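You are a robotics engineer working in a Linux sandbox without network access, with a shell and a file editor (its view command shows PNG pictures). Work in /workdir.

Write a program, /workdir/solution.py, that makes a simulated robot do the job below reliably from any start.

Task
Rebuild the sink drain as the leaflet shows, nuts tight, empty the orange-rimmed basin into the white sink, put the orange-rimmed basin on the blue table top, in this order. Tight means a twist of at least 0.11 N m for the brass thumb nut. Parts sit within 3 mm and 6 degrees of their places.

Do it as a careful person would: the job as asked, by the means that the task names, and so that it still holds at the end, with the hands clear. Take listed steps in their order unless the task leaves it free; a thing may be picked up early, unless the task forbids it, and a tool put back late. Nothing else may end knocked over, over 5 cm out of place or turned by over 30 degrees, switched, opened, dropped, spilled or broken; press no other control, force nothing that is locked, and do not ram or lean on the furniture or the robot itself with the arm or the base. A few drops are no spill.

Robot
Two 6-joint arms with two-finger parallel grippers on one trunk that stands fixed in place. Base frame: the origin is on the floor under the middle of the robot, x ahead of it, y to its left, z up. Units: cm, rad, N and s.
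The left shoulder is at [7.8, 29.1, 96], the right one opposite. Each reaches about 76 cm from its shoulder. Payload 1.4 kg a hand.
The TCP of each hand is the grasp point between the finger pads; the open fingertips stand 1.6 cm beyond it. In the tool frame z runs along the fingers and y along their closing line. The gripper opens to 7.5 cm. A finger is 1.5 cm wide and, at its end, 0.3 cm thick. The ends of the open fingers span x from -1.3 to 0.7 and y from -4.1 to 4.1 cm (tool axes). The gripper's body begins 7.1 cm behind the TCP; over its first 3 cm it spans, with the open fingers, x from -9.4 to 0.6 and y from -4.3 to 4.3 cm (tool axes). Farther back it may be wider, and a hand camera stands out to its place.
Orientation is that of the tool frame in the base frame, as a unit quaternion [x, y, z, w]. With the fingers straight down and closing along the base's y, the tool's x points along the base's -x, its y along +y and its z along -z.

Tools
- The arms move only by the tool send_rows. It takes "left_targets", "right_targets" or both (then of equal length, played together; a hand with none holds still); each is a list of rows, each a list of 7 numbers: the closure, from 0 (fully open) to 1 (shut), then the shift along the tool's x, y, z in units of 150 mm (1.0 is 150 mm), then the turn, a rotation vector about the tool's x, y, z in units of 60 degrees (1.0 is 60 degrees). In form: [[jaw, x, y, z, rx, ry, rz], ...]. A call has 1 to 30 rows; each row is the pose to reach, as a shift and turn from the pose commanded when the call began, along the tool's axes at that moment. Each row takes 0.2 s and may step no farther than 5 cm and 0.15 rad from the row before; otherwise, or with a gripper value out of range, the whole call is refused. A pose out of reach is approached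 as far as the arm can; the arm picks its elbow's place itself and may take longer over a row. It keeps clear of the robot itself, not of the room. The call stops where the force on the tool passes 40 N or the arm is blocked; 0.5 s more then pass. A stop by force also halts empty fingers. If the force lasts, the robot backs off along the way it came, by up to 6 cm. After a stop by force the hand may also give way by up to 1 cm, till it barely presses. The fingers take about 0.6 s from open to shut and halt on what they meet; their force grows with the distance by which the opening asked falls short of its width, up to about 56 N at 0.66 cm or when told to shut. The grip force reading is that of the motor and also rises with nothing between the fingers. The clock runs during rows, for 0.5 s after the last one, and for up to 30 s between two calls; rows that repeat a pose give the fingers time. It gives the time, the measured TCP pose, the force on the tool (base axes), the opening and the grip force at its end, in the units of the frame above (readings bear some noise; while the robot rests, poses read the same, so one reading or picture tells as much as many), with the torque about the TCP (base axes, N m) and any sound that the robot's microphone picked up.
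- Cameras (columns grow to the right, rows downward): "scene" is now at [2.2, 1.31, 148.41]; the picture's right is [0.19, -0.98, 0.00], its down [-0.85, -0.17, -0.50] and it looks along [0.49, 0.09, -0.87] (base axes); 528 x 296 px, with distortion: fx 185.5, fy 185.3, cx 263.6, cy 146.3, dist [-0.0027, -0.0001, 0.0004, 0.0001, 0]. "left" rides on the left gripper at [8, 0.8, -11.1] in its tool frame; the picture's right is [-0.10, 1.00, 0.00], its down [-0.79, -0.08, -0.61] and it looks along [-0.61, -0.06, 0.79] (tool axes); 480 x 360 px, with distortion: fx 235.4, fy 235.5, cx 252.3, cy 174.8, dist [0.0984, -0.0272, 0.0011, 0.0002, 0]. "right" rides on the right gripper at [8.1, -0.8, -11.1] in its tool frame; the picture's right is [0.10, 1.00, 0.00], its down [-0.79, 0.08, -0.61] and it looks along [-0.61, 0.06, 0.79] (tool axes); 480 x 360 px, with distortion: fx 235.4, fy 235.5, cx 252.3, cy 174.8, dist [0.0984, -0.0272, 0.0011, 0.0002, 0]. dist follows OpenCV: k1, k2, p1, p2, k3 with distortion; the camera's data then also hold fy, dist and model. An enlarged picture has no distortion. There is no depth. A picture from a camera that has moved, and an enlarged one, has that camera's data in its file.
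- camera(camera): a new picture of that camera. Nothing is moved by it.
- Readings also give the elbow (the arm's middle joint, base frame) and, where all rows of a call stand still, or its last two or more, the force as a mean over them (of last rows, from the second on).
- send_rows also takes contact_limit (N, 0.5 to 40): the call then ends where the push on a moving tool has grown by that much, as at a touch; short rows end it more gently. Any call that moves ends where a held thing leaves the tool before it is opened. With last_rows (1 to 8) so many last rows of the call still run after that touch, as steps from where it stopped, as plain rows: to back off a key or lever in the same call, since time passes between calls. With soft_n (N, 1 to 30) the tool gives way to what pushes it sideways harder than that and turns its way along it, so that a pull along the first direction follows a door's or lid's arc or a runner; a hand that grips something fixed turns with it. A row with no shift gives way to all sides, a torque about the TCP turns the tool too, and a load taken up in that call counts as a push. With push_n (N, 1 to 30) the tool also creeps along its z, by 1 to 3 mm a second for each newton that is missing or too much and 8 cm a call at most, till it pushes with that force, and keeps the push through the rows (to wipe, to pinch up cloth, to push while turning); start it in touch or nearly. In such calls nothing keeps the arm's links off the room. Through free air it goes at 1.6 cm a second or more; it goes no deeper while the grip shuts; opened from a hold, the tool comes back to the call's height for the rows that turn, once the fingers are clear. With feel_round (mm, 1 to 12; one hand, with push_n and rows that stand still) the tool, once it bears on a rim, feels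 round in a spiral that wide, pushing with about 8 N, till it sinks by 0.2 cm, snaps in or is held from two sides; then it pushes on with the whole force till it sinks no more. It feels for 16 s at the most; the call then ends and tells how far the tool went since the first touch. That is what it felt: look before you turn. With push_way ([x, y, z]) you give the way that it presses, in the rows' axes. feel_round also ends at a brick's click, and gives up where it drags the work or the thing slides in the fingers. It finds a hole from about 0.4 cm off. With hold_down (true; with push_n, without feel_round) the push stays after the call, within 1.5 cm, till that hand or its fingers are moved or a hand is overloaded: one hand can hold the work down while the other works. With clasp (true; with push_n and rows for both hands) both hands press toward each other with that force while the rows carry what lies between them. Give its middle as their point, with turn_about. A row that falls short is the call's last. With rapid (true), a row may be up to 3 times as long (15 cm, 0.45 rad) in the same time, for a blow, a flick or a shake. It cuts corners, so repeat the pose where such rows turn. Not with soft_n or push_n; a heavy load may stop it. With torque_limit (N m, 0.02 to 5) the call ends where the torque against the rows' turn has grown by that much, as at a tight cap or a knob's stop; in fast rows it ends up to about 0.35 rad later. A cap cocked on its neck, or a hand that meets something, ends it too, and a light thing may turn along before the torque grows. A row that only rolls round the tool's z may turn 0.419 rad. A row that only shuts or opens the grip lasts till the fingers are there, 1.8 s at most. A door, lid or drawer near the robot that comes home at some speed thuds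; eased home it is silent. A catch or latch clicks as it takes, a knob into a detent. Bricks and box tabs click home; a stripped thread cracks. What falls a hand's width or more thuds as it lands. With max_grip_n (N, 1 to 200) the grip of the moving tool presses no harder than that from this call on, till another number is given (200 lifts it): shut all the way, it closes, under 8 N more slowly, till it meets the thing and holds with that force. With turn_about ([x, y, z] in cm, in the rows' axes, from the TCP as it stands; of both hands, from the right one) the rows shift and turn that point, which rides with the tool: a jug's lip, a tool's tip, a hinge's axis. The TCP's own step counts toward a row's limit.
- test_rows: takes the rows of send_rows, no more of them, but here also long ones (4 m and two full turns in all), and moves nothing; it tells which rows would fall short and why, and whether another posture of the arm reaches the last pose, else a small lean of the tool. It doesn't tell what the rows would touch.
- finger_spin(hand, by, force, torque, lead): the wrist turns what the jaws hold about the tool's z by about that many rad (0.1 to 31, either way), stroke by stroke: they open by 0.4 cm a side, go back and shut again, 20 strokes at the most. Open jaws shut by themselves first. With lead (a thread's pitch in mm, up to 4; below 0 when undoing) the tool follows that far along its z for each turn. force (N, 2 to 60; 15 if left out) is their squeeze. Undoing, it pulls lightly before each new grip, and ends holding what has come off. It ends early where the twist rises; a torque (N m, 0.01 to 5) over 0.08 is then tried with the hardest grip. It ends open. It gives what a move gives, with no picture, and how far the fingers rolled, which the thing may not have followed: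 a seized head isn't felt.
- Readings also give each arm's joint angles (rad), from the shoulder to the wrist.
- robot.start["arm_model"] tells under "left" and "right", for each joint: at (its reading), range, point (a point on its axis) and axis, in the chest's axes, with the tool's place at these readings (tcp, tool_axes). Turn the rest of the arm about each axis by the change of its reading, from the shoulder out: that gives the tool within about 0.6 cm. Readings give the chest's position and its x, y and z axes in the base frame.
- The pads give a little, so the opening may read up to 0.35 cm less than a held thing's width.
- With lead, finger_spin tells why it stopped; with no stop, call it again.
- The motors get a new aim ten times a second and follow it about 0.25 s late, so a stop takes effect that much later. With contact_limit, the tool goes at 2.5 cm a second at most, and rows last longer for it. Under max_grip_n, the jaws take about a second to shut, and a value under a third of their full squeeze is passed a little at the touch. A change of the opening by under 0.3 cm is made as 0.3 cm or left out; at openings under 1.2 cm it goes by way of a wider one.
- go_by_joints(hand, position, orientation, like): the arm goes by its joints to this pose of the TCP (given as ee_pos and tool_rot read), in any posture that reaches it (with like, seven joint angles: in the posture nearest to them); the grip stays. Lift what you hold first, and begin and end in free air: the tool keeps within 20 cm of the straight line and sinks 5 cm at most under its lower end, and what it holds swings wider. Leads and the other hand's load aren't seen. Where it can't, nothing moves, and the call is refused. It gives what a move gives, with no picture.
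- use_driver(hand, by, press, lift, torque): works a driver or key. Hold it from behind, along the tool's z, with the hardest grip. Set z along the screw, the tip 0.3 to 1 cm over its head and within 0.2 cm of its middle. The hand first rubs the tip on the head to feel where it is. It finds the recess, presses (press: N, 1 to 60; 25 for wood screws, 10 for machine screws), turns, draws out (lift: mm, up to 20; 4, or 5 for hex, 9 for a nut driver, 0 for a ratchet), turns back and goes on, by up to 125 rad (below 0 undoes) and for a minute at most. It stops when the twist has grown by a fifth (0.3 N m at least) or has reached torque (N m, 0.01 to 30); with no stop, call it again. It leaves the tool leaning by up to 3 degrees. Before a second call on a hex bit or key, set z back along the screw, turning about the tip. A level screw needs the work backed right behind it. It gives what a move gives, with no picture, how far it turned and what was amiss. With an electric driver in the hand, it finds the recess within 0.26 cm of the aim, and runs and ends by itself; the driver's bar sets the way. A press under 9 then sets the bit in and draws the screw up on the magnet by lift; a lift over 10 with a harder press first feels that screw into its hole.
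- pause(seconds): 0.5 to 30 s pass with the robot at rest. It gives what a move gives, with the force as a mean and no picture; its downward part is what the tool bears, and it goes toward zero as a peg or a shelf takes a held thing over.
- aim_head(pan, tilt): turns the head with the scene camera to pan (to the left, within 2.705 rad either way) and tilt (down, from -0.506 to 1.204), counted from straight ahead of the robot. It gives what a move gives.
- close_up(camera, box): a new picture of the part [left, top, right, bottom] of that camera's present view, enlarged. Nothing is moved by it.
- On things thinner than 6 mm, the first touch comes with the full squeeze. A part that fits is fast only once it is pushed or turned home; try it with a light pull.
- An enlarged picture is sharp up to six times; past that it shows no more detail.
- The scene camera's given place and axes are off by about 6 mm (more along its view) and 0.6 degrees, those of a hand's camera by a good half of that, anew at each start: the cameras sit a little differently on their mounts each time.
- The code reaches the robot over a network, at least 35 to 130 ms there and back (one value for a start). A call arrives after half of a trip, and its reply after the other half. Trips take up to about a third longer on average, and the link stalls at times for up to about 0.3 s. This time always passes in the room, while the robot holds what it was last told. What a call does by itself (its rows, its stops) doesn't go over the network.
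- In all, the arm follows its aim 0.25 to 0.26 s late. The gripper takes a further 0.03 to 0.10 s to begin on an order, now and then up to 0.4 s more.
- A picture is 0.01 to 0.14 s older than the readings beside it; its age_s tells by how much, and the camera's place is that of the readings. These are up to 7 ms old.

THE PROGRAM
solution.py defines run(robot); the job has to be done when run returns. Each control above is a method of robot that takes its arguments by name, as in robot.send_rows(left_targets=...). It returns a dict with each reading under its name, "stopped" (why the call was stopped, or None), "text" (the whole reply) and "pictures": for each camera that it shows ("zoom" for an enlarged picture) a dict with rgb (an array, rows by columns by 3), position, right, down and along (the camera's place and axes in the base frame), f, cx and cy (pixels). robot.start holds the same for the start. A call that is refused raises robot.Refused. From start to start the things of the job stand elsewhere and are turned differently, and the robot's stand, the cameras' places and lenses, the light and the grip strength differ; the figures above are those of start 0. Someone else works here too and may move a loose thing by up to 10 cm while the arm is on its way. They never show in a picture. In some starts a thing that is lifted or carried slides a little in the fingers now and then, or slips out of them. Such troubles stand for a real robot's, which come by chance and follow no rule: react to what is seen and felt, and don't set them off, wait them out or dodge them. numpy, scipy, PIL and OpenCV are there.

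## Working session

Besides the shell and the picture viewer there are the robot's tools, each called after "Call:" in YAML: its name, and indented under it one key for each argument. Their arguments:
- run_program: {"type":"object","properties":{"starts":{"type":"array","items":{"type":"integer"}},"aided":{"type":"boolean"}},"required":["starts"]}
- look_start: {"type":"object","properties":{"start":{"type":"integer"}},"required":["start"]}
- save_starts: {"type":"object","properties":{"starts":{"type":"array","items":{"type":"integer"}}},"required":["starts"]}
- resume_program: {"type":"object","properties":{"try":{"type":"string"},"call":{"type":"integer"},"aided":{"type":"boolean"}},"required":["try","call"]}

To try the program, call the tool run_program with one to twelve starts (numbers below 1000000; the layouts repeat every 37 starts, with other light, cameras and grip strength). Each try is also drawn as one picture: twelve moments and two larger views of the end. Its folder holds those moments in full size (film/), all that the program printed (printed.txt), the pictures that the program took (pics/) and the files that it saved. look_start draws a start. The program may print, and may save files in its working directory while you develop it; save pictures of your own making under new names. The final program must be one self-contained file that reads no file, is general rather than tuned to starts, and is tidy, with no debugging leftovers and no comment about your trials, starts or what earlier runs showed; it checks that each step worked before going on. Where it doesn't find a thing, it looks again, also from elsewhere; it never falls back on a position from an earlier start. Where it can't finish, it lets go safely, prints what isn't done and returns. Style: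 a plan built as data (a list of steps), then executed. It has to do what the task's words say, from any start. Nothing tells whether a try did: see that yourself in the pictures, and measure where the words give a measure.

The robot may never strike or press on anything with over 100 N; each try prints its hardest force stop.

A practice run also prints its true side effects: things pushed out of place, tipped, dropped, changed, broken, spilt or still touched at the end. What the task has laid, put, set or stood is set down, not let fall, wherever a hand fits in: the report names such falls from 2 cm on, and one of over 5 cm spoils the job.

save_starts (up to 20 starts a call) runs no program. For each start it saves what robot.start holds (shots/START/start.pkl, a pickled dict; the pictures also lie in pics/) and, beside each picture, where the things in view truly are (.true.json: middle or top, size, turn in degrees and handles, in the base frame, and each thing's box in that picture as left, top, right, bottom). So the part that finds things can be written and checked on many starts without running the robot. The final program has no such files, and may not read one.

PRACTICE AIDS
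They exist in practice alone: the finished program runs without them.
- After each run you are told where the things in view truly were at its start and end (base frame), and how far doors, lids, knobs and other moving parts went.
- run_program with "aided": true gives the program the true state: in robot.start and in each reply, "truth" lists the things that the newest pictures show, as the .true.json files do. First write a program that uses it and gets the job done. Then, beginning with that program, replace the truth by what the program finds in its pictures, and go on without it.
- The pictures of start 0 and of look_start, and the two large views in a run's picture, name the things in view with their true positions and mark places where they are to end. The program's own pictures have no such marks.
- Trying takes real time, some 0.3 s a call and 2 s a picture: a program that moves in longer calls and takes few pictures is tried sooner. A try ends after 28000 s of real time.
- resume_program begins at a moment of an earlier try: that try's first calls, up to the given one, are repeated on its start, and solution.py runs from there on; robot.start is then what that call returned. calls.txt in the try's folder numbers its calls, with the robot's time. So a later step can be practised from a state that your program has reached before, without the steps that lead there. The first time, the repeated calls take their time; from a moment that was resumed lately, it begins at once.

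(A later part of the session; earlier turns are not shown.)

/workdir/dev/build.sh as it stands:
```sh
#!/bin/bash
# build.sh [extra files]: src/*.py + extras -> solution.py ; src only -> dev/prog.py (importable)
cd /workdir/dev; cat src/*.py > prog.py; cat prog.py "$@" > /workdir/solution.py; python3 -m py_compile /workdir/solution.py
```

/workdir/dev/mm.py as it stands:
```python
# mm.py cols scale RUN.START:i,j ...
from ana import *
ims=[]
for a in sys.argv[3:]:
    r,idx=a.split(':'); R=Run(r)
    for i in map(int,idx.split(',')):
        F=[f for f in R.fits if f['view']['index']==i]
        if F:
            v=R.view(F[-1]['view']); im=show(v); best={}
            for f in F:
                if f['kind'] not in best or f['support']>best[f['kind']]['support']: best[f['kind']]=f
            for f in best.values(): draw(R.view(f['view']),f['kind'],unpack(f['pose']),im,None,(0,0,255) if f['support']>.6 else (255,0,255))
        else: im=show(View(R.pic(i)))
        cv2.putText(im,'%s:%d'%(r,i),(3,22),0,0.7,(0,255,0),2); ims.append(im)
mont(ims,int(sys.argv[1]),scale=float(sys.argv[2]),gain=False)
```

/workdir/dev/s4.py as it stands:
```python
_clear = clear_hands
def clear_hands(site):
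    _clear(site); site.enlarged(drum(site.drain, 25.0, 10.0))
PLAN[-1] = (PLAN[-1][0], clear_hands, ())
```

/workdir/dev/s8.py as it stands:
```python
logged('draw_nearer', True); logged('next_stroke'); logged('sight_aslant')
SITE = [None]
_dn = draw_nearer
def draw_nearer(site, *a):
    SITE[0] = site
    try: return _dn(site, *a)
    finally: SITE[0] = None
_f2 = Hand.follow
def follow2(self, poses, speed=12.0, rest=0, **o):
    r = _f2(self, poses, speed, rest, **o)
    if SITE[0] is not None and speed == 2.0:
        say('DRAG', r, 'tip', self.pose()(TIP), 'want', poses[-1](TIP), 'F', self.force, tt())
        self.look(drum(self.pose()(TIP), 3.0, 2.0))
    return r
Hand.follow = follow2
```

```bash
cd /workdir; cat dev/src/b_vision.py
```

```text
# ------------------------------------------------------------------ pictures

class View:
    """A picture with its camera's pose and lens."""

    def __init__(self, picture, white=None):
        self.raw = cv2.GaussianBlur(picture["rgb"].astype(np.float32), (0, 0), 0.9)
        self.height, self.width = self.raw.shape[:2]
        axes = np.array([picture["right"], picture["down"], picture["along"]], float).T
        self.read = Pose(picture["position"], Rotation.from_matrix(axes).as_matrix())
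        self.camera = self.read
        self.focal = np.array([picture["f"], picture.get("fy", picture["f"])], float)
        self.middle = np.array([picture["cx"], picture["cy"]], float)
        self.distortion = np.array(picture.get("dist", np.zeros(5)), float)
        self.joints = self.tool = self.solids = None
        self.balance(np.full(3, 170.0) if white is None else white)

    def balance(self, white):
        self.image = ((self.raw + 3) / white).astype(np.float32)

    def pixels(self, points):
        inside = (np.asarray(points, float) - self.camera.p) @ self.camera.R
        depth = np.maximum(inside[..., 2], 1e-3)
        x, y = inside[..., 0] / depth, inside[..., 1] / depth
        r = np.minimum(x * x + y * y, 2.5)
        k1, k2, p1, p2, k3 = self.distortion
        grow = 1 + r * (k1 + r * (k2 + r * k3))
        return np.stack([x * grow + 2 * p1 * x * y + p2 * (r + 2 * x * x),
                         y * grow + 2 * p2 * x * y + p1 * (r + 2 * y * y)], -1) * self.focal + self.middle

    def colours(self, pixels):
        pixels = np.asarray(pixels, np.float32)
        flat = pixels if pixels.ndim == 3 else pixels.reshape(1, -1, 2)
        found = cv2.remap(self.image, flat[..., 0], flat[..., 1], cv2.INTER_LINEAR, borderMode=cv2.BORDER_REPLICATE)
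        return found.reshape(pixels.shape[:-1] + (3,))

    def colours_at(self, points):
        return self.colours(self.pixels(points))

    def within(self, pixels):
        u, v = pixels[..., 0], pixels[..., 1]
        return (u >= 2) & (v >= 2) & (u < self.width - 3) & (v < self.height - 3)

    def sees(self, points):
        """Which points lie in the picture, and not behind the camera's own hand."""
        seen = self.within(self.pixels(points))
        if self.solids is not None:
            to_tool = self.tool.inverse()
            seen &= ~hidden_by(self.solids, to_tool(self.camera.p), to_tool(points))
        return seen

    def scale(self, point):
        """Pixels for each cm at that point."""
        return self.focal[0] / max(1.0, (point - self.camera.p) @ self.camera.axis)

    def box_round(self, points, zoom=6.0):
        """The box to enlarge to have these points in it."""
        pixels = self.pixels(points)
        size = np.array([self.width, self.height], float)
        low, high = np.clip(pixels.min(0), 0, size), np.clip(pixels.max(0), 0, size)
        half = size / 2 * np.clip(((high - low) / size).max(), 1 / zoom, 1)
        middle = np.clip((low + high) / 2, half, size - half)
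        return [float(x) for x in np.r_[middle - half, middle + half]]


def hue(colours):
    """Redness and blueness against green, and brightness, of white-balanced colours."""
    red, green, blue = colours[..., 0], colours[..., 1], colours[..., 2]
    return np.log(red / green), np.log(blue / green), (red + green + blue) / 3


def looks_like(kind, colours):
    """From 0 to 1, how well the colours suit that kind of thing."""
    red, blue, bright = hue(colours)
    if kind == "cup":
        return ramp(red, -0.33, -0.55) * ramp(blue, 0.25, 0.1)
    if kind == "funnel":
        return ramp(blue, 0.3, 0.45)
    if kind == "sieve":
        return ramp(blue, -0.35, -0.6) * ramp(red, 0.6, 0.45)
    if kind == "nut":
        return ramp(blue, -0.12, -0.3) * ramp(red, 0.6, 0.45)
    if kind in ("ball", "basin"):
        return ramp(red, 0.3, 0.55)
    if kind == "grate":
        cream = ramp(blue, -0.02, -0.07) * ramp(blue, -0.45, -0.3) * ramp(np.abs(red), 0.2, 0.12)
        return cream * ramp(bright, 0.25, 0.4)
    if kind == "ring":
        return ramp(bright, 0.34, 0.22) * ramp(np.abs(red), 0.35, 0.22) * ramp(np.abs(blue), 0.35, 0.22)
    return ramp(np.abs(red), 0.22, 0.14) * ramp(np.abs(blue), 0.22, 0.14)


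# ------------------------------------------------------------------ fitting round things to a picture

@dataclass(frozen=True)
class Rim:
    """A circle of a thing; its own surface lies inside (1) or outside (-1) of it."""
    radius: float
    z: float
    solid: int = 1
    arc: str = "all"        # or the half that is "near" to or "far" from the camera


RIMS = {
    "cup": [Rim(2.01, 4.0), Rim(1.755, 4.0, -1)],
    "ball": [],
    "ring": [Rim(2.9, 0.13, 1, "near"), Rim(2.89, 0.67, 1, "far"), Rim(2.44, 0.77, -1, "near"),
             Rim(2.4, 0.03, -1, "far")],
    "funnel": [Rim(2.89, 3.4), Rim(2.2, 3.4, -1), Rim(2.89, 2.7, 1, "near")],
    "sieve": [Rim(2.9, 1.5), Rim(1.78, 1.5, -1), Rim(2.89, 0.98, 1, "near")],
    "grate": [Rim(4.7, 0.3), Rim(4.7, 0.02, 1, "near")],
    "nut": [Rim(0.88, 1.4), Rim(0.26, 1.4, -1), Rim(0.885, 0.0, 1, "near")],
    "basin": [Rim(14.25, 11.5), Rim(12.85, 10.15, -1, "far")],
    "drain": [Rim(FLANGE_RADIUS, 0.0), Rim(4.82, -0.08), Rim(3.03, -0.62)],
    "flange": [Rim(FLANGE_RADIUS, 0.0), Rim(4.82, -0.08, 1, "far")],
}

# the parts that can fall over: points of their hulls, and the tilt at which they lie on their sides
HULLS = {"cup": drum(0.0, 2.1, 4.0, 36), "nut": drum(0.0, 0.88, 1.4, 36),
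         "funnel": np.vstack([circle(1.2), drum(2.7 * UP, 2.9, 0.7, 36)])}
LYING = {"cup": np.pi / 2, "nut": np.pi / 2, "funnel": 1.0}


@dataclass
class Fit:
    pose: Pose
    support: float          # the share of the visible outline at which an edge was found
    seen: float             # the share of the outline that is visible
    weight: np.ndarray      # what the edges tell of place and tilt, as an information matrix

    def good(self, support=0.6, seen=0.3):
        return self.support >= support and self.seen >= seen


def fallen(kind, pose):
    return kind in HULLS and pose.tilt > 0.7


def silhouette(corners, eye):
    """Even points round a convex body as an eye sees it, with tangents and directions into it."""
    rays = (corners - eye) @ swing(UP, unit(corners.mean(0) - eye))
    loop = corners[ConvexHull(rays[:, :2] / rays[:, 2:]).vertices]
    loop = np.vstack([loop, loop[:1]])
    run = np.r_[0, np.cumsum(np.linalg.norm(np.diff(loop, axis=0), axis=1))]
    even = np.arange(72) * run[-1] / 72
    points, ahead = (np.transpose([np.interp(even + more, run, x) for x in loop.T]) for more in (0, 0.01))
    return points, unit(ahead - points), unit(corners.mean(0) - points)


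def outline(kind, pose, eye):
    """Points of the thing's edges, tangents and directions into its surface, in its own frame."""
    eye = pose.inverse()(eye)
    if fallen(kind, pose):
        return silhouette(HULLS[kind], eye)
    if kind == "ball":
        sight = eye - BALL_RADIUS * UP
        ring = circle(1.0) @ swing(UP, unit(sight)).T
        sine = BALL_RADIUS / norm(sight)
        points = BALL_RADIUS * (UP + ring * np.sqrt(1 - sine ** 2) + unit(sight) * sine)
        return points, np.cross(unit(sight), ring), -ring
    points, tangents, inward = [], [], []
    for rim in RIMS[kind]:
        out = circle(1.0, n=int(np.clip(24 + 16 * rim.radius, 24, 120)))
        facing = out @ eye - rim.radius
        out = out[{"all": np.ones(len(out), bool), "near": facing > 0.5, "far": facing < -0.5}[rim.arc]]
        points.append(out * rim.radius + rim.z * UP)
        tangents.append(np.cross(UP, out))
        inward.append(-rim.solid * out)
    return np.vstack(points), np.vstack(tangents), np.vstack(inward)


def edge_strengths(view, kind, pose, pixels, normals, reach):
    """Along each outward normal: how much each place looks like the thing's edge, and the gradient."""
    steps = np.arange(-reach - 2.5, reach + 2.6, 0.5)
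    places = pixels[:, None] + normals[:, None] * steps[None, :, None]
    colours = view.colours(places)
    inner, outer = colours[:, :-10], colours[:, 10:]
    gradient = np.linalg.norm(colours[:, 6:-4] - colours[:, 4:-6], axis=-1)
    contrast = gradient / (np.linalg.norm(inner + outer, axis=-1) / 2 + 0.15)
    strength = np.tanh(contrast / 0.04) * looks_like(kind, inner) * view.within(places[:, 5:-5])
    ratio = outer.sum(-1) / inner.sum(-1)
    if kind in ("drain", "flange"):
        strength *= np.maximum(ramp(ratio, 1.0, 1.06), 0.5 * (kind == "flange")) * looks_like(kind, outer)
    elif kind == "ring":
        strength *= ramp(ratio, 1.15, 1.5)
    elif kind == "ball" or fallen(kind, pose):
        strength *= 1 - 0.9 * looks_like(kind, outer)
    peak = np.zeros(gradient.shape, bool)
    peak[:, 1:-1] = (gradient[:, 1:-1] >= gradient[:, :-2]) & (gradient[:, 1:-1] > gradient[:, 2:])
    before, after = np.roll(gradient, 1, 1), np.roll(gradient, -1, 1)
    fine = 0.25 * np.clip((before - after) / np.minimum(before - 2 * gradient + after, -1e-9), -1, 1)
    return strength * peak, steps[5:-5] + fine


def fit(view, kind, guess, spread, tilt, mask=None, pivot=None):
    """Find the pose of a round thing near a guess.

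    Spread and tilt (about its foot, or a pivot) say how far off the guess may be; mask tells which points are in sight.
    """
    sigma = np.r_[np.broadcast_to(spread, 3), np.broadcast_to(tilt, 2)]
    dice = np.random.default_rng(0)
    state = np.zeros(5)

    def posed(x):
        return guess.turned(turn(guess.R @ [x[3], x[4], 0]), pivot).shifted(x[:3])

    pivot = guess.p if pivot is None else pivot
    play = max(sigma[:3].max(), sigma[3:].max() * norm(guess.p - pivot))
    first = float(np.clip(2.5 * play * view.scale(guess.p), 4, 40))
    nothing = Fit(guess, 0.0, 0.0, np.zeros((5, 5)))
    for stage, reach in enumerate((first, max(4.0, first / 3), 3.0, 2.0)):
        pose = posed(state)
        points, tangents, inward = outline(kind, pose, view.camera.p)
        seen = view.sees(pose(points))
        if mask is not None:
            seen &= mask(pose(points))
        if seen.sum() < 8:
            return nothing
        points, tangents, inward = points[seen], tangents[seen], inward[seen]
        pixels = view.pixels(pose(points))
        normals = unit(view.pixels(pose(points + 0.01 * tangents)) - pixels)[:, ::-1] * [1, -1]
        normals *= -np.sign(((view.pixels(pose(points + 0.01 * inward)) - pixels) * normals).sum(1))[:, None]
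        slope = np.stack([((view.pixels(posed(state + 1e-3 * e)(points)) - pixels) * normals).sum(1)
                          for e in np.eye(5)], 1) * 1e3 * sigma
        strength, offset = edge_strengths(view, kind, pose, pixels, normals, np.ceil(reach))
        rows, columns = np.nonzero(strength > 0.15)
        if len(rows) < 6:
            return nothing
        prior, step = state / sigma, np.zeros(5)
        if stage < 2:
            odds = strength[rows, columns] ** 2
            picks = dice.choice(len(rows), (600, 4), p=odds / odds.sum())
            a, b = slope[rows[picks]], offset[rows[picks], columns[picks]]
            steps = np.linalg.solve(a.transpose(0, 2, 1) @ a + 0.3 * np.eye(5),
                                    a.transpose(0, 2, 1) @ b[..., None] - 0.3 * prior[:, None])[..., 0]
            steps[0] = 0
            near = np.max([np.roll(strength, k, 1) * np.exp(-(k / 4.0) ** 2) for k in range(-6, 7)], 0)
            index = np.round(2 * (steps @ slope.T + np.ceil(reach))).astype(int)
            inside = (index >= 0) & (index < near.shape[1])
            score = (near[np.arange(len(near)), np.clip(index, 0, near.shape[1] - 1)] * inside).sum(1)
            step = steps[np.argmax(score - 0.7 * ((steps + prior) ** 2).sum(1))]
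        for width in (2.0, 1.5, 1.0, 1.0, 0.8):
            pull = strength * np.exp(-0.5 * ((offset - (slope @ step)[:, None]) / width) ** 2)
            best = pull.argmax(1)
            weight, wanted = pull[np.arange(len(pull)), best], offset[np.arange(len(pull)), best]
            information = slope.T @ (slope * weight[:, None])
            step = np.linalg.solve(information + np.eye(5), slope.T @ (weight * wanted) - prior)
        state = state + step * sigma
    found = (weight > 0.15) & (np.abs(wanted - slope @ step) < 1.2)
    return Fit(posed(state), float(found.mean()), float(seen.mean()), information / np.outer(sigma, sigma))


# ------------------------------------------------------------------ finding things in a picture

# the height at which a thing shows its colour, between which radii, and from where on it must not
PATCHES = {"cup": (2.6, 0, 1.7, 3.7), "ball": (1.1, 0, 0.8, 1.7), "ring": (0.5, 2.4, 2.9, 3.5),
           "funnel": (3.0, 0, 2.5, 3.9), "sieve": (1.4, 1.9, 2.7, 3.5), "grate": (0.3, 3.5, 4.5, 5.2),
           "nut": (0.9, 0, 0.7, 1.5), "basin": (11.3, 13.3, 14.1, 16.5)}


def grid(low, high, z, step):
    x, y = np.meshgrid(np.arange(low[0], high[0], step), np.arange(low[1], high[1], step), indexing="ij")
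    return np.stack([x, y, np.full(x.shape, z)], -1)


def patch_scores(view, kind, places):
    """For each place of a grid, up to 1, how well the picture shows such a thing standing there."""
    z, inner, outer, beyond = PATCHES[kind]
    step = places[1, 0, 0] - places[0, 0, 0]
    seen = view.sees(places.reshape(-1, 3) + z * UP).reshape(places.shape[:2]).astype(np.float32)
    colours = view.colours_at(places + z * UP)
    like = looks_like(kind, colours)
    if kind == "ring":
        red, _, bright = hue(colours)
        around, share = (cv2.GaussianBlur(values, (0, 0), 1.5 / step) for values in (np.log(bright) * seen, seen))
        like = ramp(around / (share + 1e-6) - np.log(bright), 0.1, 0.4) * ramp(np.abs(red), 0.45, 0.3)
    steps = np.arange(-int((beyond + 0.7) / step), int((beyond + 0.7) / step) + 1) * step
    radius = np.hypot(*np.meshgrid(steps, steps))

    def mean(low, high, least):
        kernel = ((radius >= low) & (radius <= high)).astype(np.float32)
        total, count = (cv2.filter2D(values.astype(np.float32), -1, kernel, borderType=cv2.BORDER_CONSTANT)
                        for values in (like * seen, seen))
        return total / np.maximum(count, least * kernel.sum())

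    scores = mean(inner, outer, 0.6) - 2 * mean(beyond, beyond + 0.7, 0.3)
    return scores - 2 * mean(0, 1.7, 0.3) if kind == "ring" else scores


def best_patch(places, scores):
    """The middle of the best-scoring patch, and its score."""
    best = np.unravel_index(scores.argmax(), scores.shape)
    weights = np.clip(scores - scores[best] + 0.1, 0, None) * (level_distance(places, places[best]) < 1.5)
    return np.tensordot(weights, places, 2) / weights.sum(), float(scores[best])


def find_leaflet(view, drain):
    """The line x = a y + b on which the white leaflet stands behind the parts, or None."""
    places = grid(drain[:2] + (8, 20), drain[:2] + (34, 44), TABLE_Z, 0.25)[:, ::4]
    pixels = view.pixels(places)
    red, blue, bright = hue(view.colours(pixels))
    white = (np.abs(blue - red) < 0.15) & (blue > -0.1) & (bright > 0.5) & view.within(pixels)
    begins = white[:-4] & white[2:-2] & white[4:]
    feet = np.array([places[column.argmax(), k] for k, column in enumerate(begins.T) if column.any()])
    if len(feet) < 8:
        return None
    lines = [np.polyfit([a[1], b[1]], [a[0], b[0]], 1) for k, a in enumerate(feet) for b in feet[k + 5:]]
    on_line = max((np.abs(np.polyval(line, feet[:, 1]) - feet[:, 0]) < 0.5 for line in lines if abs(line[0]) < 0.5),
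                  key=np.sum, default=np.zeros(1))
    return np.polyfit(feet[on_line, 1], feet[on_line, 0], 1) if on_line.sum() >= 8 else None


def finger_corner(view, which, gap):
    """The pixel of the outer corner of a dark finger's end against a brighter ground, or None."""
    ends = view.tool([[0.7, which * (gap / 2 + y), z] for y, z in ((0.3, 1.6), (0.5, 0.1), (0.0, 1.6))])
    corner, back, inner = view.pixels(ends)
    steps = np.arange(-1.2, 1.2, 0.008) * view.scale(ends[0])
    places = corner + np.stack(np.meshgrid(steps, steps), -1)
    score = 1.0
    for along, other, shares in ((back - corner, inner - corner, np.linspace(0.1, 0.8, 8)),
                                 (inner - corner, back - corner, np.linspace(0.3, 0.7, 3))):
        out = unit(along)[::-1] * [1.2, -1.2]
        out *= -np.sign(out @ other)
        sides = [[hue(view.colours(places + share * along + way * out))[2] for share in shares] for way in (1, -1)]
        score = score * np.clip(np.log(np.divide(*sides)), 0, None).mean(0) * ramp(np.mean(sides[1], 0), 0.9, 0.7)
    if score.max() < 0.02:
        return None
    best = places[np.unravel_index(score.argmax(), score.shape)]
    weights = np.clip(score - 0.8 * score.max(), 0, None) * (np.linalg.norm(places - best, axis=-1) < 4)
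    return np.tensordot(weights, places, 2) / weights.sum()


def find_flange(view, around, reach):
    """The middle of a dark disc on the sink's white floor, and that white; None if there is none."""
    step = 0.4
    x, y = np.meshgrid(*[np.arange(-reach - 9, reach + 9, step)] * 2, indexing="ij")
    places = np.stack([x + around[0], y + around[1], np.full(x.shape, FLOOR_Z)], -1)
    seen = view.sees(places.reshape(-1, 3)).reshape(x.shape).astype(np.float32)
    red, blue, bright = hue(view.colours_at(places))
    level = (np.log(bright) - 2 * np.maximum(0, blue - red - 0.25)).astype(np.float32)
    u, v = np.meshgrid(*[np.arange(-21, 22) * step] * 2, indexing="ij")
    radius, angle = np.hypot(u, v), np.arctan2(v, u)

    def mean(where):
        kernel = (where / where.sum()).astype(np.float32)
        share = cv2.filter2D(seen, -1, kernel, borderType=cv2.BORDER_CONSTANT)
        return cv2.filter2D(level * seen, -1, kernel, borderType=cv2.BORDER_CONSTANT) / (share + 1e-6), share

    contrasts = []
    for k in range(8):
        sector = np.abs(wrap(angle - k * np.pi / 4)) < np.pi / 8
        (inner, inner_seen), (outer, outer_seen) = (mean(sector & (radius > low) & (radius < high))
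                                                    for low, high in ((3.8, 5.4), (6.0, 7.6)))
        contrasts.append(np.where(np.minimum(inner_seen, outer_seen) > 0.4, np.minimum(outer - inner, 0.5), 0))
    score = np.sort(contrasts, 0)[1:].mean(0) * (np.maximum(np.abs(x), np.abs(y)) <= reach)
    best = np.unravel_index(score.argmax(), score.shape)
    if score[best] < 0.2:
        return None
    distance = np.linalg.norm(places - places[best], axis=-1)
    floor = view.pixels(places[(distance > 6.5) & (distance < 9) & (seen > 0)]).round().astype(int)
    whites = view.raw[floor[:, 1], floor[:, 0]] + 3
    return places[best], whites[whites.sum(1) >= np.median(whites.sum(1))].mean(0)


def find_studs(view, drain):
    """The direction in which the drain's two studs stand, or None."""
    angles = np.pi / 2 + np.arange(-0.35, 0.35, 0.005)
    scores = np.zeros(len(angles))
    for way in (0, np.pi):
        feet = drain(STUDS[0, 1] * np.c_[np.cos(angles + way), np.sin(angles + way), 0 * angles])
        aside = unit(np.cross(UP, feet - view.camera.p))[:, None]
        middles = feet[:, None] + np.linspace(0.0, 0.8, 9)[:, None] * UP
        seen = view.sees(middles.reshape(-1, 3)).reshape(middles.shape[:2])
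        for side in (-1, 1):
            inner, outer = (np.log(hue(view.colours_at(middles + side * r * aside))[2]) for r in (0.21, 0.29))
            scores += (np.tanh(np.abs(inner - outer) / 0.15) * seen).mean(1)
    return peak(angles, scores) if scores.max() > 1.5 * np.median(scores) else None


def peak(places, scores):
    """Where the scores are highest, finer than their steps."""
    best = scores.argmax()
    weights = np.clip(scores - (0.8 * scores[best] + 0.2 * np.median(scores)), 0, None)
    weights[np.abs(np.arange(len(scores)) - best) > 12] = 0
    return float(weights @ places / max(weights.sum(), 1e-9))


def find_holes(view, grate):
    """The direction in which the grate's two holes lie, or None."""
    angles = np.arange(-1.7, 1.7, 0.01)
    scores, count = np.zeros(len(angles)), np.zeros(len(angles))
    for way in (0, np.pi):
        middles = STUDS[0, 1] * np.c_[np.cos(angles + way), np.sin(angles + way), 0 * angles] + 0.3 * UP
        rims = [grate.with_yaw(0.0)(middles[:, None] + circle(radius, n=16)) for radius in (0.29, 0.47)]
        seen = view.sees(rims[1].reshape(-1, 3)).reshape(len(angles), -1).mean(1) > 0.7
        colours = np.log([view.colours_at(rim) for rim in rims])
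        inner, outer = np.tanh(np.linalg.norm(colours - np.median(colours[1], 1)[:, None], axis=-1) / 0.2).mean(2)
        scores += seen * (inner - outer)
        count += seen
    scores /= np.maximum(count, 1) ** 0.5
    return peak(angles, scores) if scores.max() > 0.35 else None


def true_tilt(view, kind, pose):
    """The tilt of a part that fits a picture as if upright.  A cup or nut must show its hole, a nut the narrow one."""
    def unlike(radius, face):
        ring, face = np.log([view.colours_at(pose(circle(r, PARTS[kind].height))) for r in (radius, face)])
        return np.tanh(np.linalg.norm(ring - np.median(face, 0), axis=-1) / 0.25).mean()

    if kind == "nut" and unlike(0.12, 0.56) < 0.9:
        return LYING[kind]
    if kind == "nut" and unlike(0.36, 0.56) > unlike(0.56, 0.56) + 0.4 or kind == "cup" and unlike(1.2, 1.88) < 0.8:
        return np.pi
    return 0.0


def find_tabs(view, basin):
    """The direction in which the basin's two orange tabs lie."""
    angles = np.arange(0, np.pi, 0.03)
    turns = angles[:, None] + np.r_[np.linspace(-0.22, 0.22, 9), np.pi + np.linspace(-0.22, 0.22, 9)]
    points = basin + np.stack([15.4 * np.cos(turns), 15.4 * np.sin(turns), np.full(turns.shape, 11.1)], -1)
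    seen = view.sees(points.reshape(-1, 3)).reshape(turns.shape)
    scores = (looks_like("basin", view.colours_at(points)) * seen).sum(1) / np.maximum(seen.sum(1), 9)
    weights = np.clip(scores - 0.8 * scores.max(), 0, None)
    return float(np.angle(weights @ np.exp(2j * angles)) / 2)
```

```bash
cd /workdir; grep -H "TROUBLE.*slipped" runs/0[4-6]*/lines.txt | cut -c6-190; echo; grep -H "slipped" runs/05[68]*/printed.txt; echo; cat runs/05[3-9]*/lines.txt runs/06[03]*/lines.txt | grep TROUBLE | sed 's/.*TROUBLE //; s/ [a-z]*2\?\[.*//' | sort | uniq -c | sort -rn; ls -d runs/05[3-9]* runs/06[03]* | wc -l
```

```text
041_start2/lines.txt:[237 395s p46] TROUBLE the ring slipped out of the fingers ring[51.3 -4.4 69.9] y82.0 t2
041_start8/lines.txt:[143 239s p40] TROUBLE the ring slipped out of the fingers ring[33.9  9.  67.2] y-67.0 t180
047_start16/lines.txt:[245 403s p53] TROUBLE the sieve slipped out of the fingers sieve[59.8 17.5 74.7] y-24.0 t0
048_start44/lines.txt:[171 270s p39] TROUBLE the ring slipped out of the fingers ring[47.1 -4.9 64.9] y-178.0 t15
052_start77/lines.txt:[337 481s p70] TROUBLE the nut slipped out of the fingers nut[32.6 47.4 74.7] y-66.0 t0 nut2[50.4 27.9 74.7] y86.0 t180
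052_start79/lines.txt:[223 346s p51] TROUBLE the sieve slipped out of the fingers sieve[44.2 13.7 74.7] y-59.0 t0
053_start85/lines.txt:[207 347s p44] TROUBLE the ring slipped out of the fingers ring[55.4 24.  74.6] y-91.0 t5
059_start24/lines.txt:[364 509s p70] TROUBLE the nut slipped out of the fingers nut[49.3 33.2 74.8] y80.0 t90 nut2[77.3  8.8 74.7] y-86.0 t0
063_start104/lines.txt:[164 255s p41] TROUBLE the ring slipped out of the fingers ring[51.5 13.3 67.2] y119.0 t180

runs/058_start33/printed.txt:Going at it again, as the nut slipped out of the fingers.
runs/058_start33/printed.txt:Going at it again, as the nut slipped out of the fingers.

     16 the nut does not stand where it was seen
      9 the nut stood too far away
      9 the cup does not stand where it was seen
      6 the funnel does not stand where it was seen
      5 the ring needs another grip
      4 the basin was not found
      4 the ball is not where it was seen
      2 the ring slipped out of the fingers
      2 the left hand was stopped
      2 the funnel needs another grip
      2 the funnel is not where it was seen
      2 the funnel is not seen in the fingers
      2 the funnel is not seated
      2 the funnel hangs in the drain
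      2 the cup needs another grip
      1 the sieve does not stand where it was seen
      1 the ring is not where it was seen
      1 the ring is not seated
      1 the nut stood too far away 
      1 the nut slipped out of the fingers
      1 the nut needs another grip
      1 the grate does not stand where it was seen
      1 the fingers missed the cup
      1 the fingers did not get down to the nut
      1 the cup is not where it was seen
      1 the basin slid in the fingers
      1 a pose is out of the left arm's reach
65
```

```bash
cd /workdir; grep -n "not seen in the fingers" runs/060_start98/lines.txt | head; awk '/===== put in the dip funnel/,/===== put in the hair sieve/' runs/060_start98/lines.txt | grep -v creep | cut -c1-230 | head -70
```

```text
310:[229 346s p53] TROUBLE the funnel is not seen in the fingers funnel[52.  -4.9 69.5] y-79.0 t1
329:[237 352s p55] TROUBLE the funnel is not seen in the fingers funnel[51.9 -4.9 69.4] y-79.0 t1
[205 311s p46] ===== put in the dip funnel
      fit#64 p47 basin at [ 48.2  -34.64  74.07] d [-0.    0.23  0.07] tilt [-0.  -0.6] sup 0.95 seen 1.00 err 0.00
      fit#65 p47 basin at [ 48.18 -34.62  74.09] d [-0.02  0.02  0.02] tilt [-0.  -0.7] sup 0.95 seen 1.00 err 0.00
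[209 318s p48] survey grate[47.3 48.7] sieve[50.9 16.1] funnel[68.4 19.4] nut[43.8 38.8] nut[77.2  9.1] basin [ 48.18 -34.62  74.  ] funnel[68.3 19.1 75.7] y-40.0 t0
[209 318s p48] > take  funnel 2 [51.74 -4.62 67.  ]
[209 318s p48] < best_hand  funnel P[68.44 19.42 74.  ] t0.00 [51.74 -4.62 67.  ] = (L (1.07 -0.17 0.70))  funnel[68.3 19.1 75.7] y-40.0 t0
[212 329s p49] < spot_near p49 funnel [68.44 19.42 74.  ] 3.50 = [67.48 19.91 74.  ]  funnel[68.3 19.1 75.7] y-40.0 t0
      fit#66 p49 funnel at [68.   19.78 73.8 ] d [ 0.51 -0.13 -0.2 ] tilt [-0.1 -0.7] sup 0.95 seen 1.00 err 0.00
[212 329s p49] < sight_part  L funnel P[68.44 19.42 74.  ] t0.00 1.00 = P[68.   19.78 73.8 ] t0.01  funnel[68.3 19.1 75.7] y-40.0 t0
      fit#67 p50 funnel at [67.95 19.73 73.85] d [-0.05 -0.06  0.05] tilt [-0.  -0.6] sup 0.65 seen 1.00 err 0.00
[216 333s p50] < sight_part  L funnel P[68.   19.78 73.8 ] t0.01 0.30 = P[67.95 19.73 73.85] t0.01  funnel[68.3 19.1 75.7] y-40.0 t0
[219 336s p50] set_gap l 5.30 -> 5.52 29N funnel[68.5 19.1 75.7] y-40.0 t0
      fit#68 p51 funnel at [67.7  19.82 74.65] d [ 0.07  0.   -0.12] tilt [ 2.3 -1.3] sup 0.51 seen 0.91 err 0.00
      fit#69 p51 funnel at [67.76 19.81 74.62] d [ 0.13 -0.01 -0.14] tilt [ 2.3 -1.3] sup 0.49 seen 0.91 err 0.00
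[221 337s p51] sight_held True p51 moved [0.02 0.01 0.14] held [67.69 19.81 74.74] ax[ 2.4 -1.3] yaw -0.0 funnel[68.  19.2 76.6] y-40.0 t1
[221 337s p51] < take = L  funnel[68.  19.2 76.6] y-40.0 t1
[221 337s p51] > lower_in  L [0. 0. 0.] -0.85 -2.85
      fit#70 p52 funnel at [52.16 -3.92 68.96] d [ 0.04  0.03 -0.05] tilt [-0.   0.2] sup 0.37 seen 0.91 err 0.00
      fit#71 p52 funnel at [52.53 -4.6  68.75] d [ 0.41 -0.66 -0.26] tilt [-0.7  1.5] sup 0.37 seen 0.92 err 0.00
[225 343s p52] sight_held False p52 moved [0. 0. 0.] held [52.01 -4.02 69.12] ax[ 0.4 -0.2] yaw -39.0 funnel[52.2 -4.1 70.7] y-79.0 t1
      fit#72 p52 flange at [51.83 -4.74 66.88] d [ 0.09 -0.12 -0.12] tilt [-0.2  0.1] sup 0.91 seen 0.66 err 0.00
[225 343s p52] < sight_drain  L p52 [51.74 -4.62 67.  ] = [51.83 -4.74 66.88]  funnel[52.2 -4.1 70.7] y-79.0 t1
      fit#73 p53 funnel at [52.11 -4.58 68.06] d [ 0.05  0.05 -0.06] tilt [-0.  -0.2] sup 0.29 seen 0.87 err 0.00
      fit#74 p53 funnel at [52.32 -4.9  67.28] d [ 0.26 -0.27 -0.85] tilt [-0.6  0.5] sup 0.36 seen 0.96 err 0.00
[228 345s p53] sight_held False p53 moved [0. 0. 0.] held [51.94 -4.73 68.22] ax[ 0.4 -0.1] yaw -39.2 funnel[52.1 -4.8 69.8] y-79.0 t1
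      fit#75 p53 flange at [51.83 -4.75 66.92] d [-0.   -0.01  0.04] tilt [-0.2  0.1] sup 0.90 seen 0.66 err 0.00
[228 345s p53] < sight_drain  L p53 [51.83 -4.74 66.88] = [51.83 -4.75 66.92]  funnel[52.1 -4.8 69.8] y-79.0 t1
[229 346s p53] TROUBLE the funnel is not seen in the fingers funnel[52.  -4.9 69.5] y-79.0 t1
[229 346s p53] > let_go  R 96.40
[229 346s p53] < let_go = None  funnel[52.  -4.9 69.5] y-79.0 t1
[229 346s p53] > lower_in  L [0. 0. 0.] -0.85 -2.85
      fit#76 p54 funnel at [52.27 -3.96 69.1 ] d [ 0.02  0.03 -0.05] tilt [-0.2  0.2] sup 0.29 seen 0.91 err 0.00
      fit#77 p54 funnel at [53.01 -5.26 68.15] d [ 0.76 -1.27 -0.99] tilt [ 3.2 -3.9] sup 0.37 seen 0.97 err 0.00
[233 349s p54] sight_held False p54 moved [0. 0. 0.] held [52.14 -4.06 69.25] ax[ 0.1 -0.1] yaw -39.1 funnel[52.3 -4.2 70.9] y-79.0 t1
      fit#78 p54 flange at [51.84 -4.73 66.88] d [ 0.1  -0.11 -0.12] tilt [-0.2  0.1] sup 0.91 seen 0.67 err 0.00
[233 349s p54] < sight_drain  L p54 [51.74 -4.62 67.  ] = [51.84 -4.73 66.88]  funnel[52.3 -4.2 70.9] y-79.0 t1
      fit#79 p55 funnel at [51.89 -4.47 67.82] d [ 0.03  0.01 -0.05] tilt [0.2 0.2] sup 0.34 seen 0.91 err 0.00
      fit#80 p55 funnel at [51.44 -4.62 67.65] d [-0.43 -0.14 -0.22] tilt [  9.6 -11.7] sup 0.37 seen 0.92 err 0.00
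[236 351s p55] sight_held False p55 moved [0. 0. 0.] held [51.79 -4.56 67.93] ax[ 0.5 -0.3] yaw -39.1 funnel[52.  -4.7 69.6] y-79.0 t1
      fit#81 p55 flange at [51.8  -4.75 66.91] d [-0.04 -0.02  0.03] tilt [-0.2  0.1] sup 0.87 seen 0.66 err 0.00
[236 351s p55] < sight_drain  L p55 [51.84 -4.73 66.88] = [51.8  -4.75 66.91]  funnel[52.  -4.7 69.6] y-79.0 t1
[237 352s p55] TROUBLE the funnel is not seen in the fingers funnel[51.9 -4.9 69.4] y-79.0 t1
[237 352s p55] > let_go  R 96.40
[237 352s p55] < let_go = None  funnel[51.9 -4.9 69.4] y-79.0 t1
[237 352s p55] > set_aside  L [51.74 -4.62 67.  ]
[237 352s p55] < best_hand  funnel P[41.64 -4.62 67.  ] t0.00 [51.74 -4.62 67.  ] = (R (0.50 0.62 0.30))  funnel[51.9 -4.9 69.4] y-79.0 t1
[237 352s p55] < best_hand  funnel P[42.99 -9.67 67.  ] t0.00 [51.74 -4.62 67.  ] = (R (0.58 0.30 0.30))  funnel[51.9 -4.9 69.4] y-79.0 t1
[237 352s p55] < best_hand  funnel P[46.69  4.13 67.  ] t0.00 [51.74 -4.62 67.  ] = (R (0.57 1.30 0.35))  funnel[51.9 -4.9 69.4] y-79.0 t1
[237 352s p55] < best_hand  funnel P[ 46.69 -13.36  67.  ] t0.00 [51.74 -4.62 67.  ] = (R (2.37 -1.21 0.70))  funnel[51.9 -4.9 69.4] y-79.0 t1
[237 352s p55] < best_hand  funnel P[51.74  5.48 67.  ] t0.00 [51.74 -4.62 67.  ] = (R (0.75 1.26 0.55))  funnel[51.9 -4.9 69.4] y-79.0 t1
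[237 352s p55] < best_hand  funnel P[56.01  4.54 67.  ] t0.00 [51.74 -4.62 67.  ] = (R (0.84 1.00 0.60))  funnel[51.9 -4.9 69.4] y-79.0 t1
      fit#82 p56 funnel at [43.75 -9.23 69.41] d [-0.   -0.02 -0.01] tilt [-0.2  0. ] sup 0.42 seen 0.91 err 0.00
      fit#83 p56 funnel at [43.74 -9.   69.47] d [-0.01  0.21  0.04] tilt [-0.3 -0.2] sup 0.45 seen 0.92 err 0.00
[239 358s p56] sight_held True p56 moved [-0.01 -0.01  0.02] held [43.65 -9.28 69.51] ax[-0.2 -0. ] yaw -59.7 funnel[43.8 -9.3 71. ] y-100.0 t1
[243 362s p56] > let_go  L 73.40
[244 363s p56] set_gap l 6.60 -> 6.62 0N funnel[43.3 -9.8 68.5] y-100.0 t0
[245 364s p56] < let_go = None  funnel[43.3 -9.8 68.5] y-100.0 t0
[245 364s p56] < set_aside = None (3.8s) funnel[43.3 -9.8 68.5] y-100.0 t0
[245 364s p56] TROUBLE the funnel needs another grip funnel[43.3 -9.8 68.5] y-100.0 t0
[245 364s p56] > let_go  L 75.40
[246 365s p56] < let_go = None  funnel[43.3 -9.8 68.5] y-100.0 t0
[246 365s p56] > let_go  R 96.40
[246 365s p56] < let_go = None  funnel[43.3 -9.8 68.5] y-100.0 t0
      fit#84 p57 basin at [ 48.2  -34.64  74.07] d [-0.01  0.23  0.07] tilt [-0.  -0.6] sup 0.95 seen 1.00 err 0.00
      fit#85 p57 basin at [ 48.18 -34.62  74.09] d [-0.02  0.02  0.02] tilt [-0.  -0.7] sup 0.96 seen 1.00 err 0.00
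[250 372s p58] survey grate[47.3 48.7] sieve[50.9 16.1] funnel[43.2 -9.4] nut[43.8 38.8] nut[77.2  9.1] basin [ 48.18 -34.62  74.  ] funnel[43.3 -9.8 68.5] y-100.0 t0
[250 372s p58] > take  funnel 2 [51.74 -4.62 67.  ]
[250 372s p58] < best_hand  funnel P[43.16 -9.45 67.  ] t0.00 [51.74 -4.62 67.  ] = (R (0.54 0.31 0.30))  funnel[43.3 -9.8 68.5] y-100.0 t0
[253 383s p59] < spot_near p59 funnel [43.16 -9.45 67.  ] 3.50 = [43.29 -9.32 67.  ]  funnel[43.3 -9.8 68.5] y-100.0 t0
      fit#86 p59 funnel at [43.02 -9.47 66.99] d [-0.27 -0.14 -0.01] tilt [-0.3 -0.1] sup 0.81 seen 1.00 err 0.00
```

```bash
cd /workdir/dev; python3 mm.py 3 0.9 060.98:49,50,51,52,53,56
```

```text
(no output)
```

View /workdir/m.png

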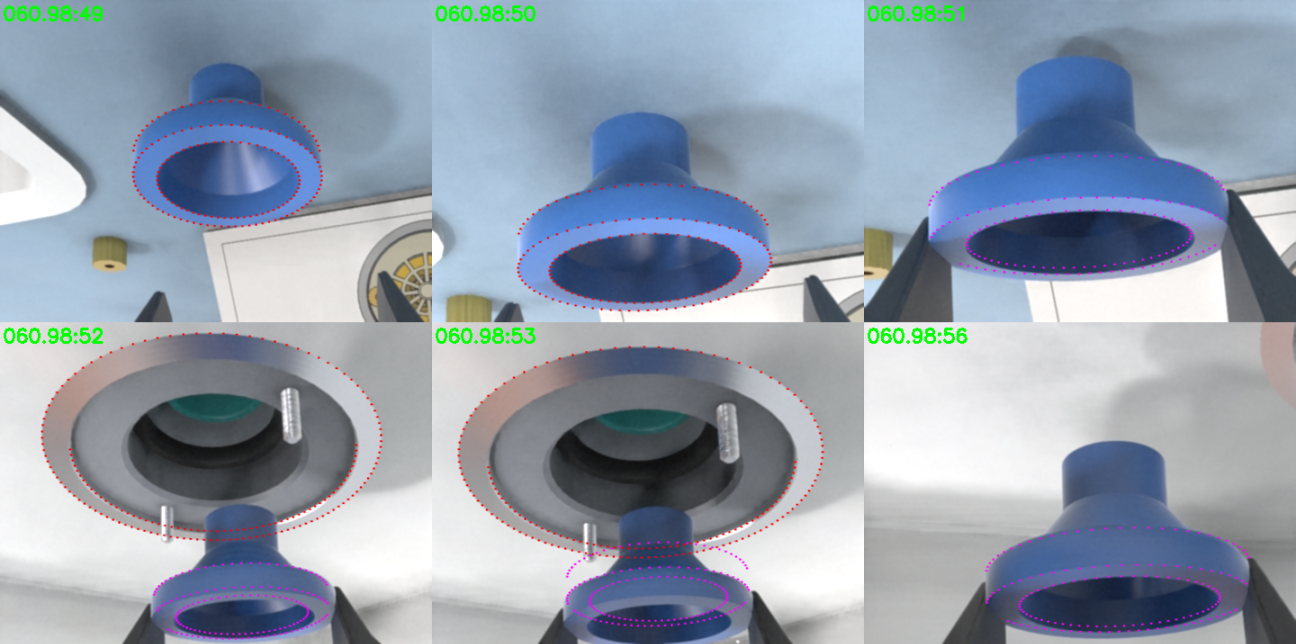

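```bash
cd /workdir/dev; ./build.sh dbg.py wrap.py s4.py s8.py
```

```text
(no output)
```

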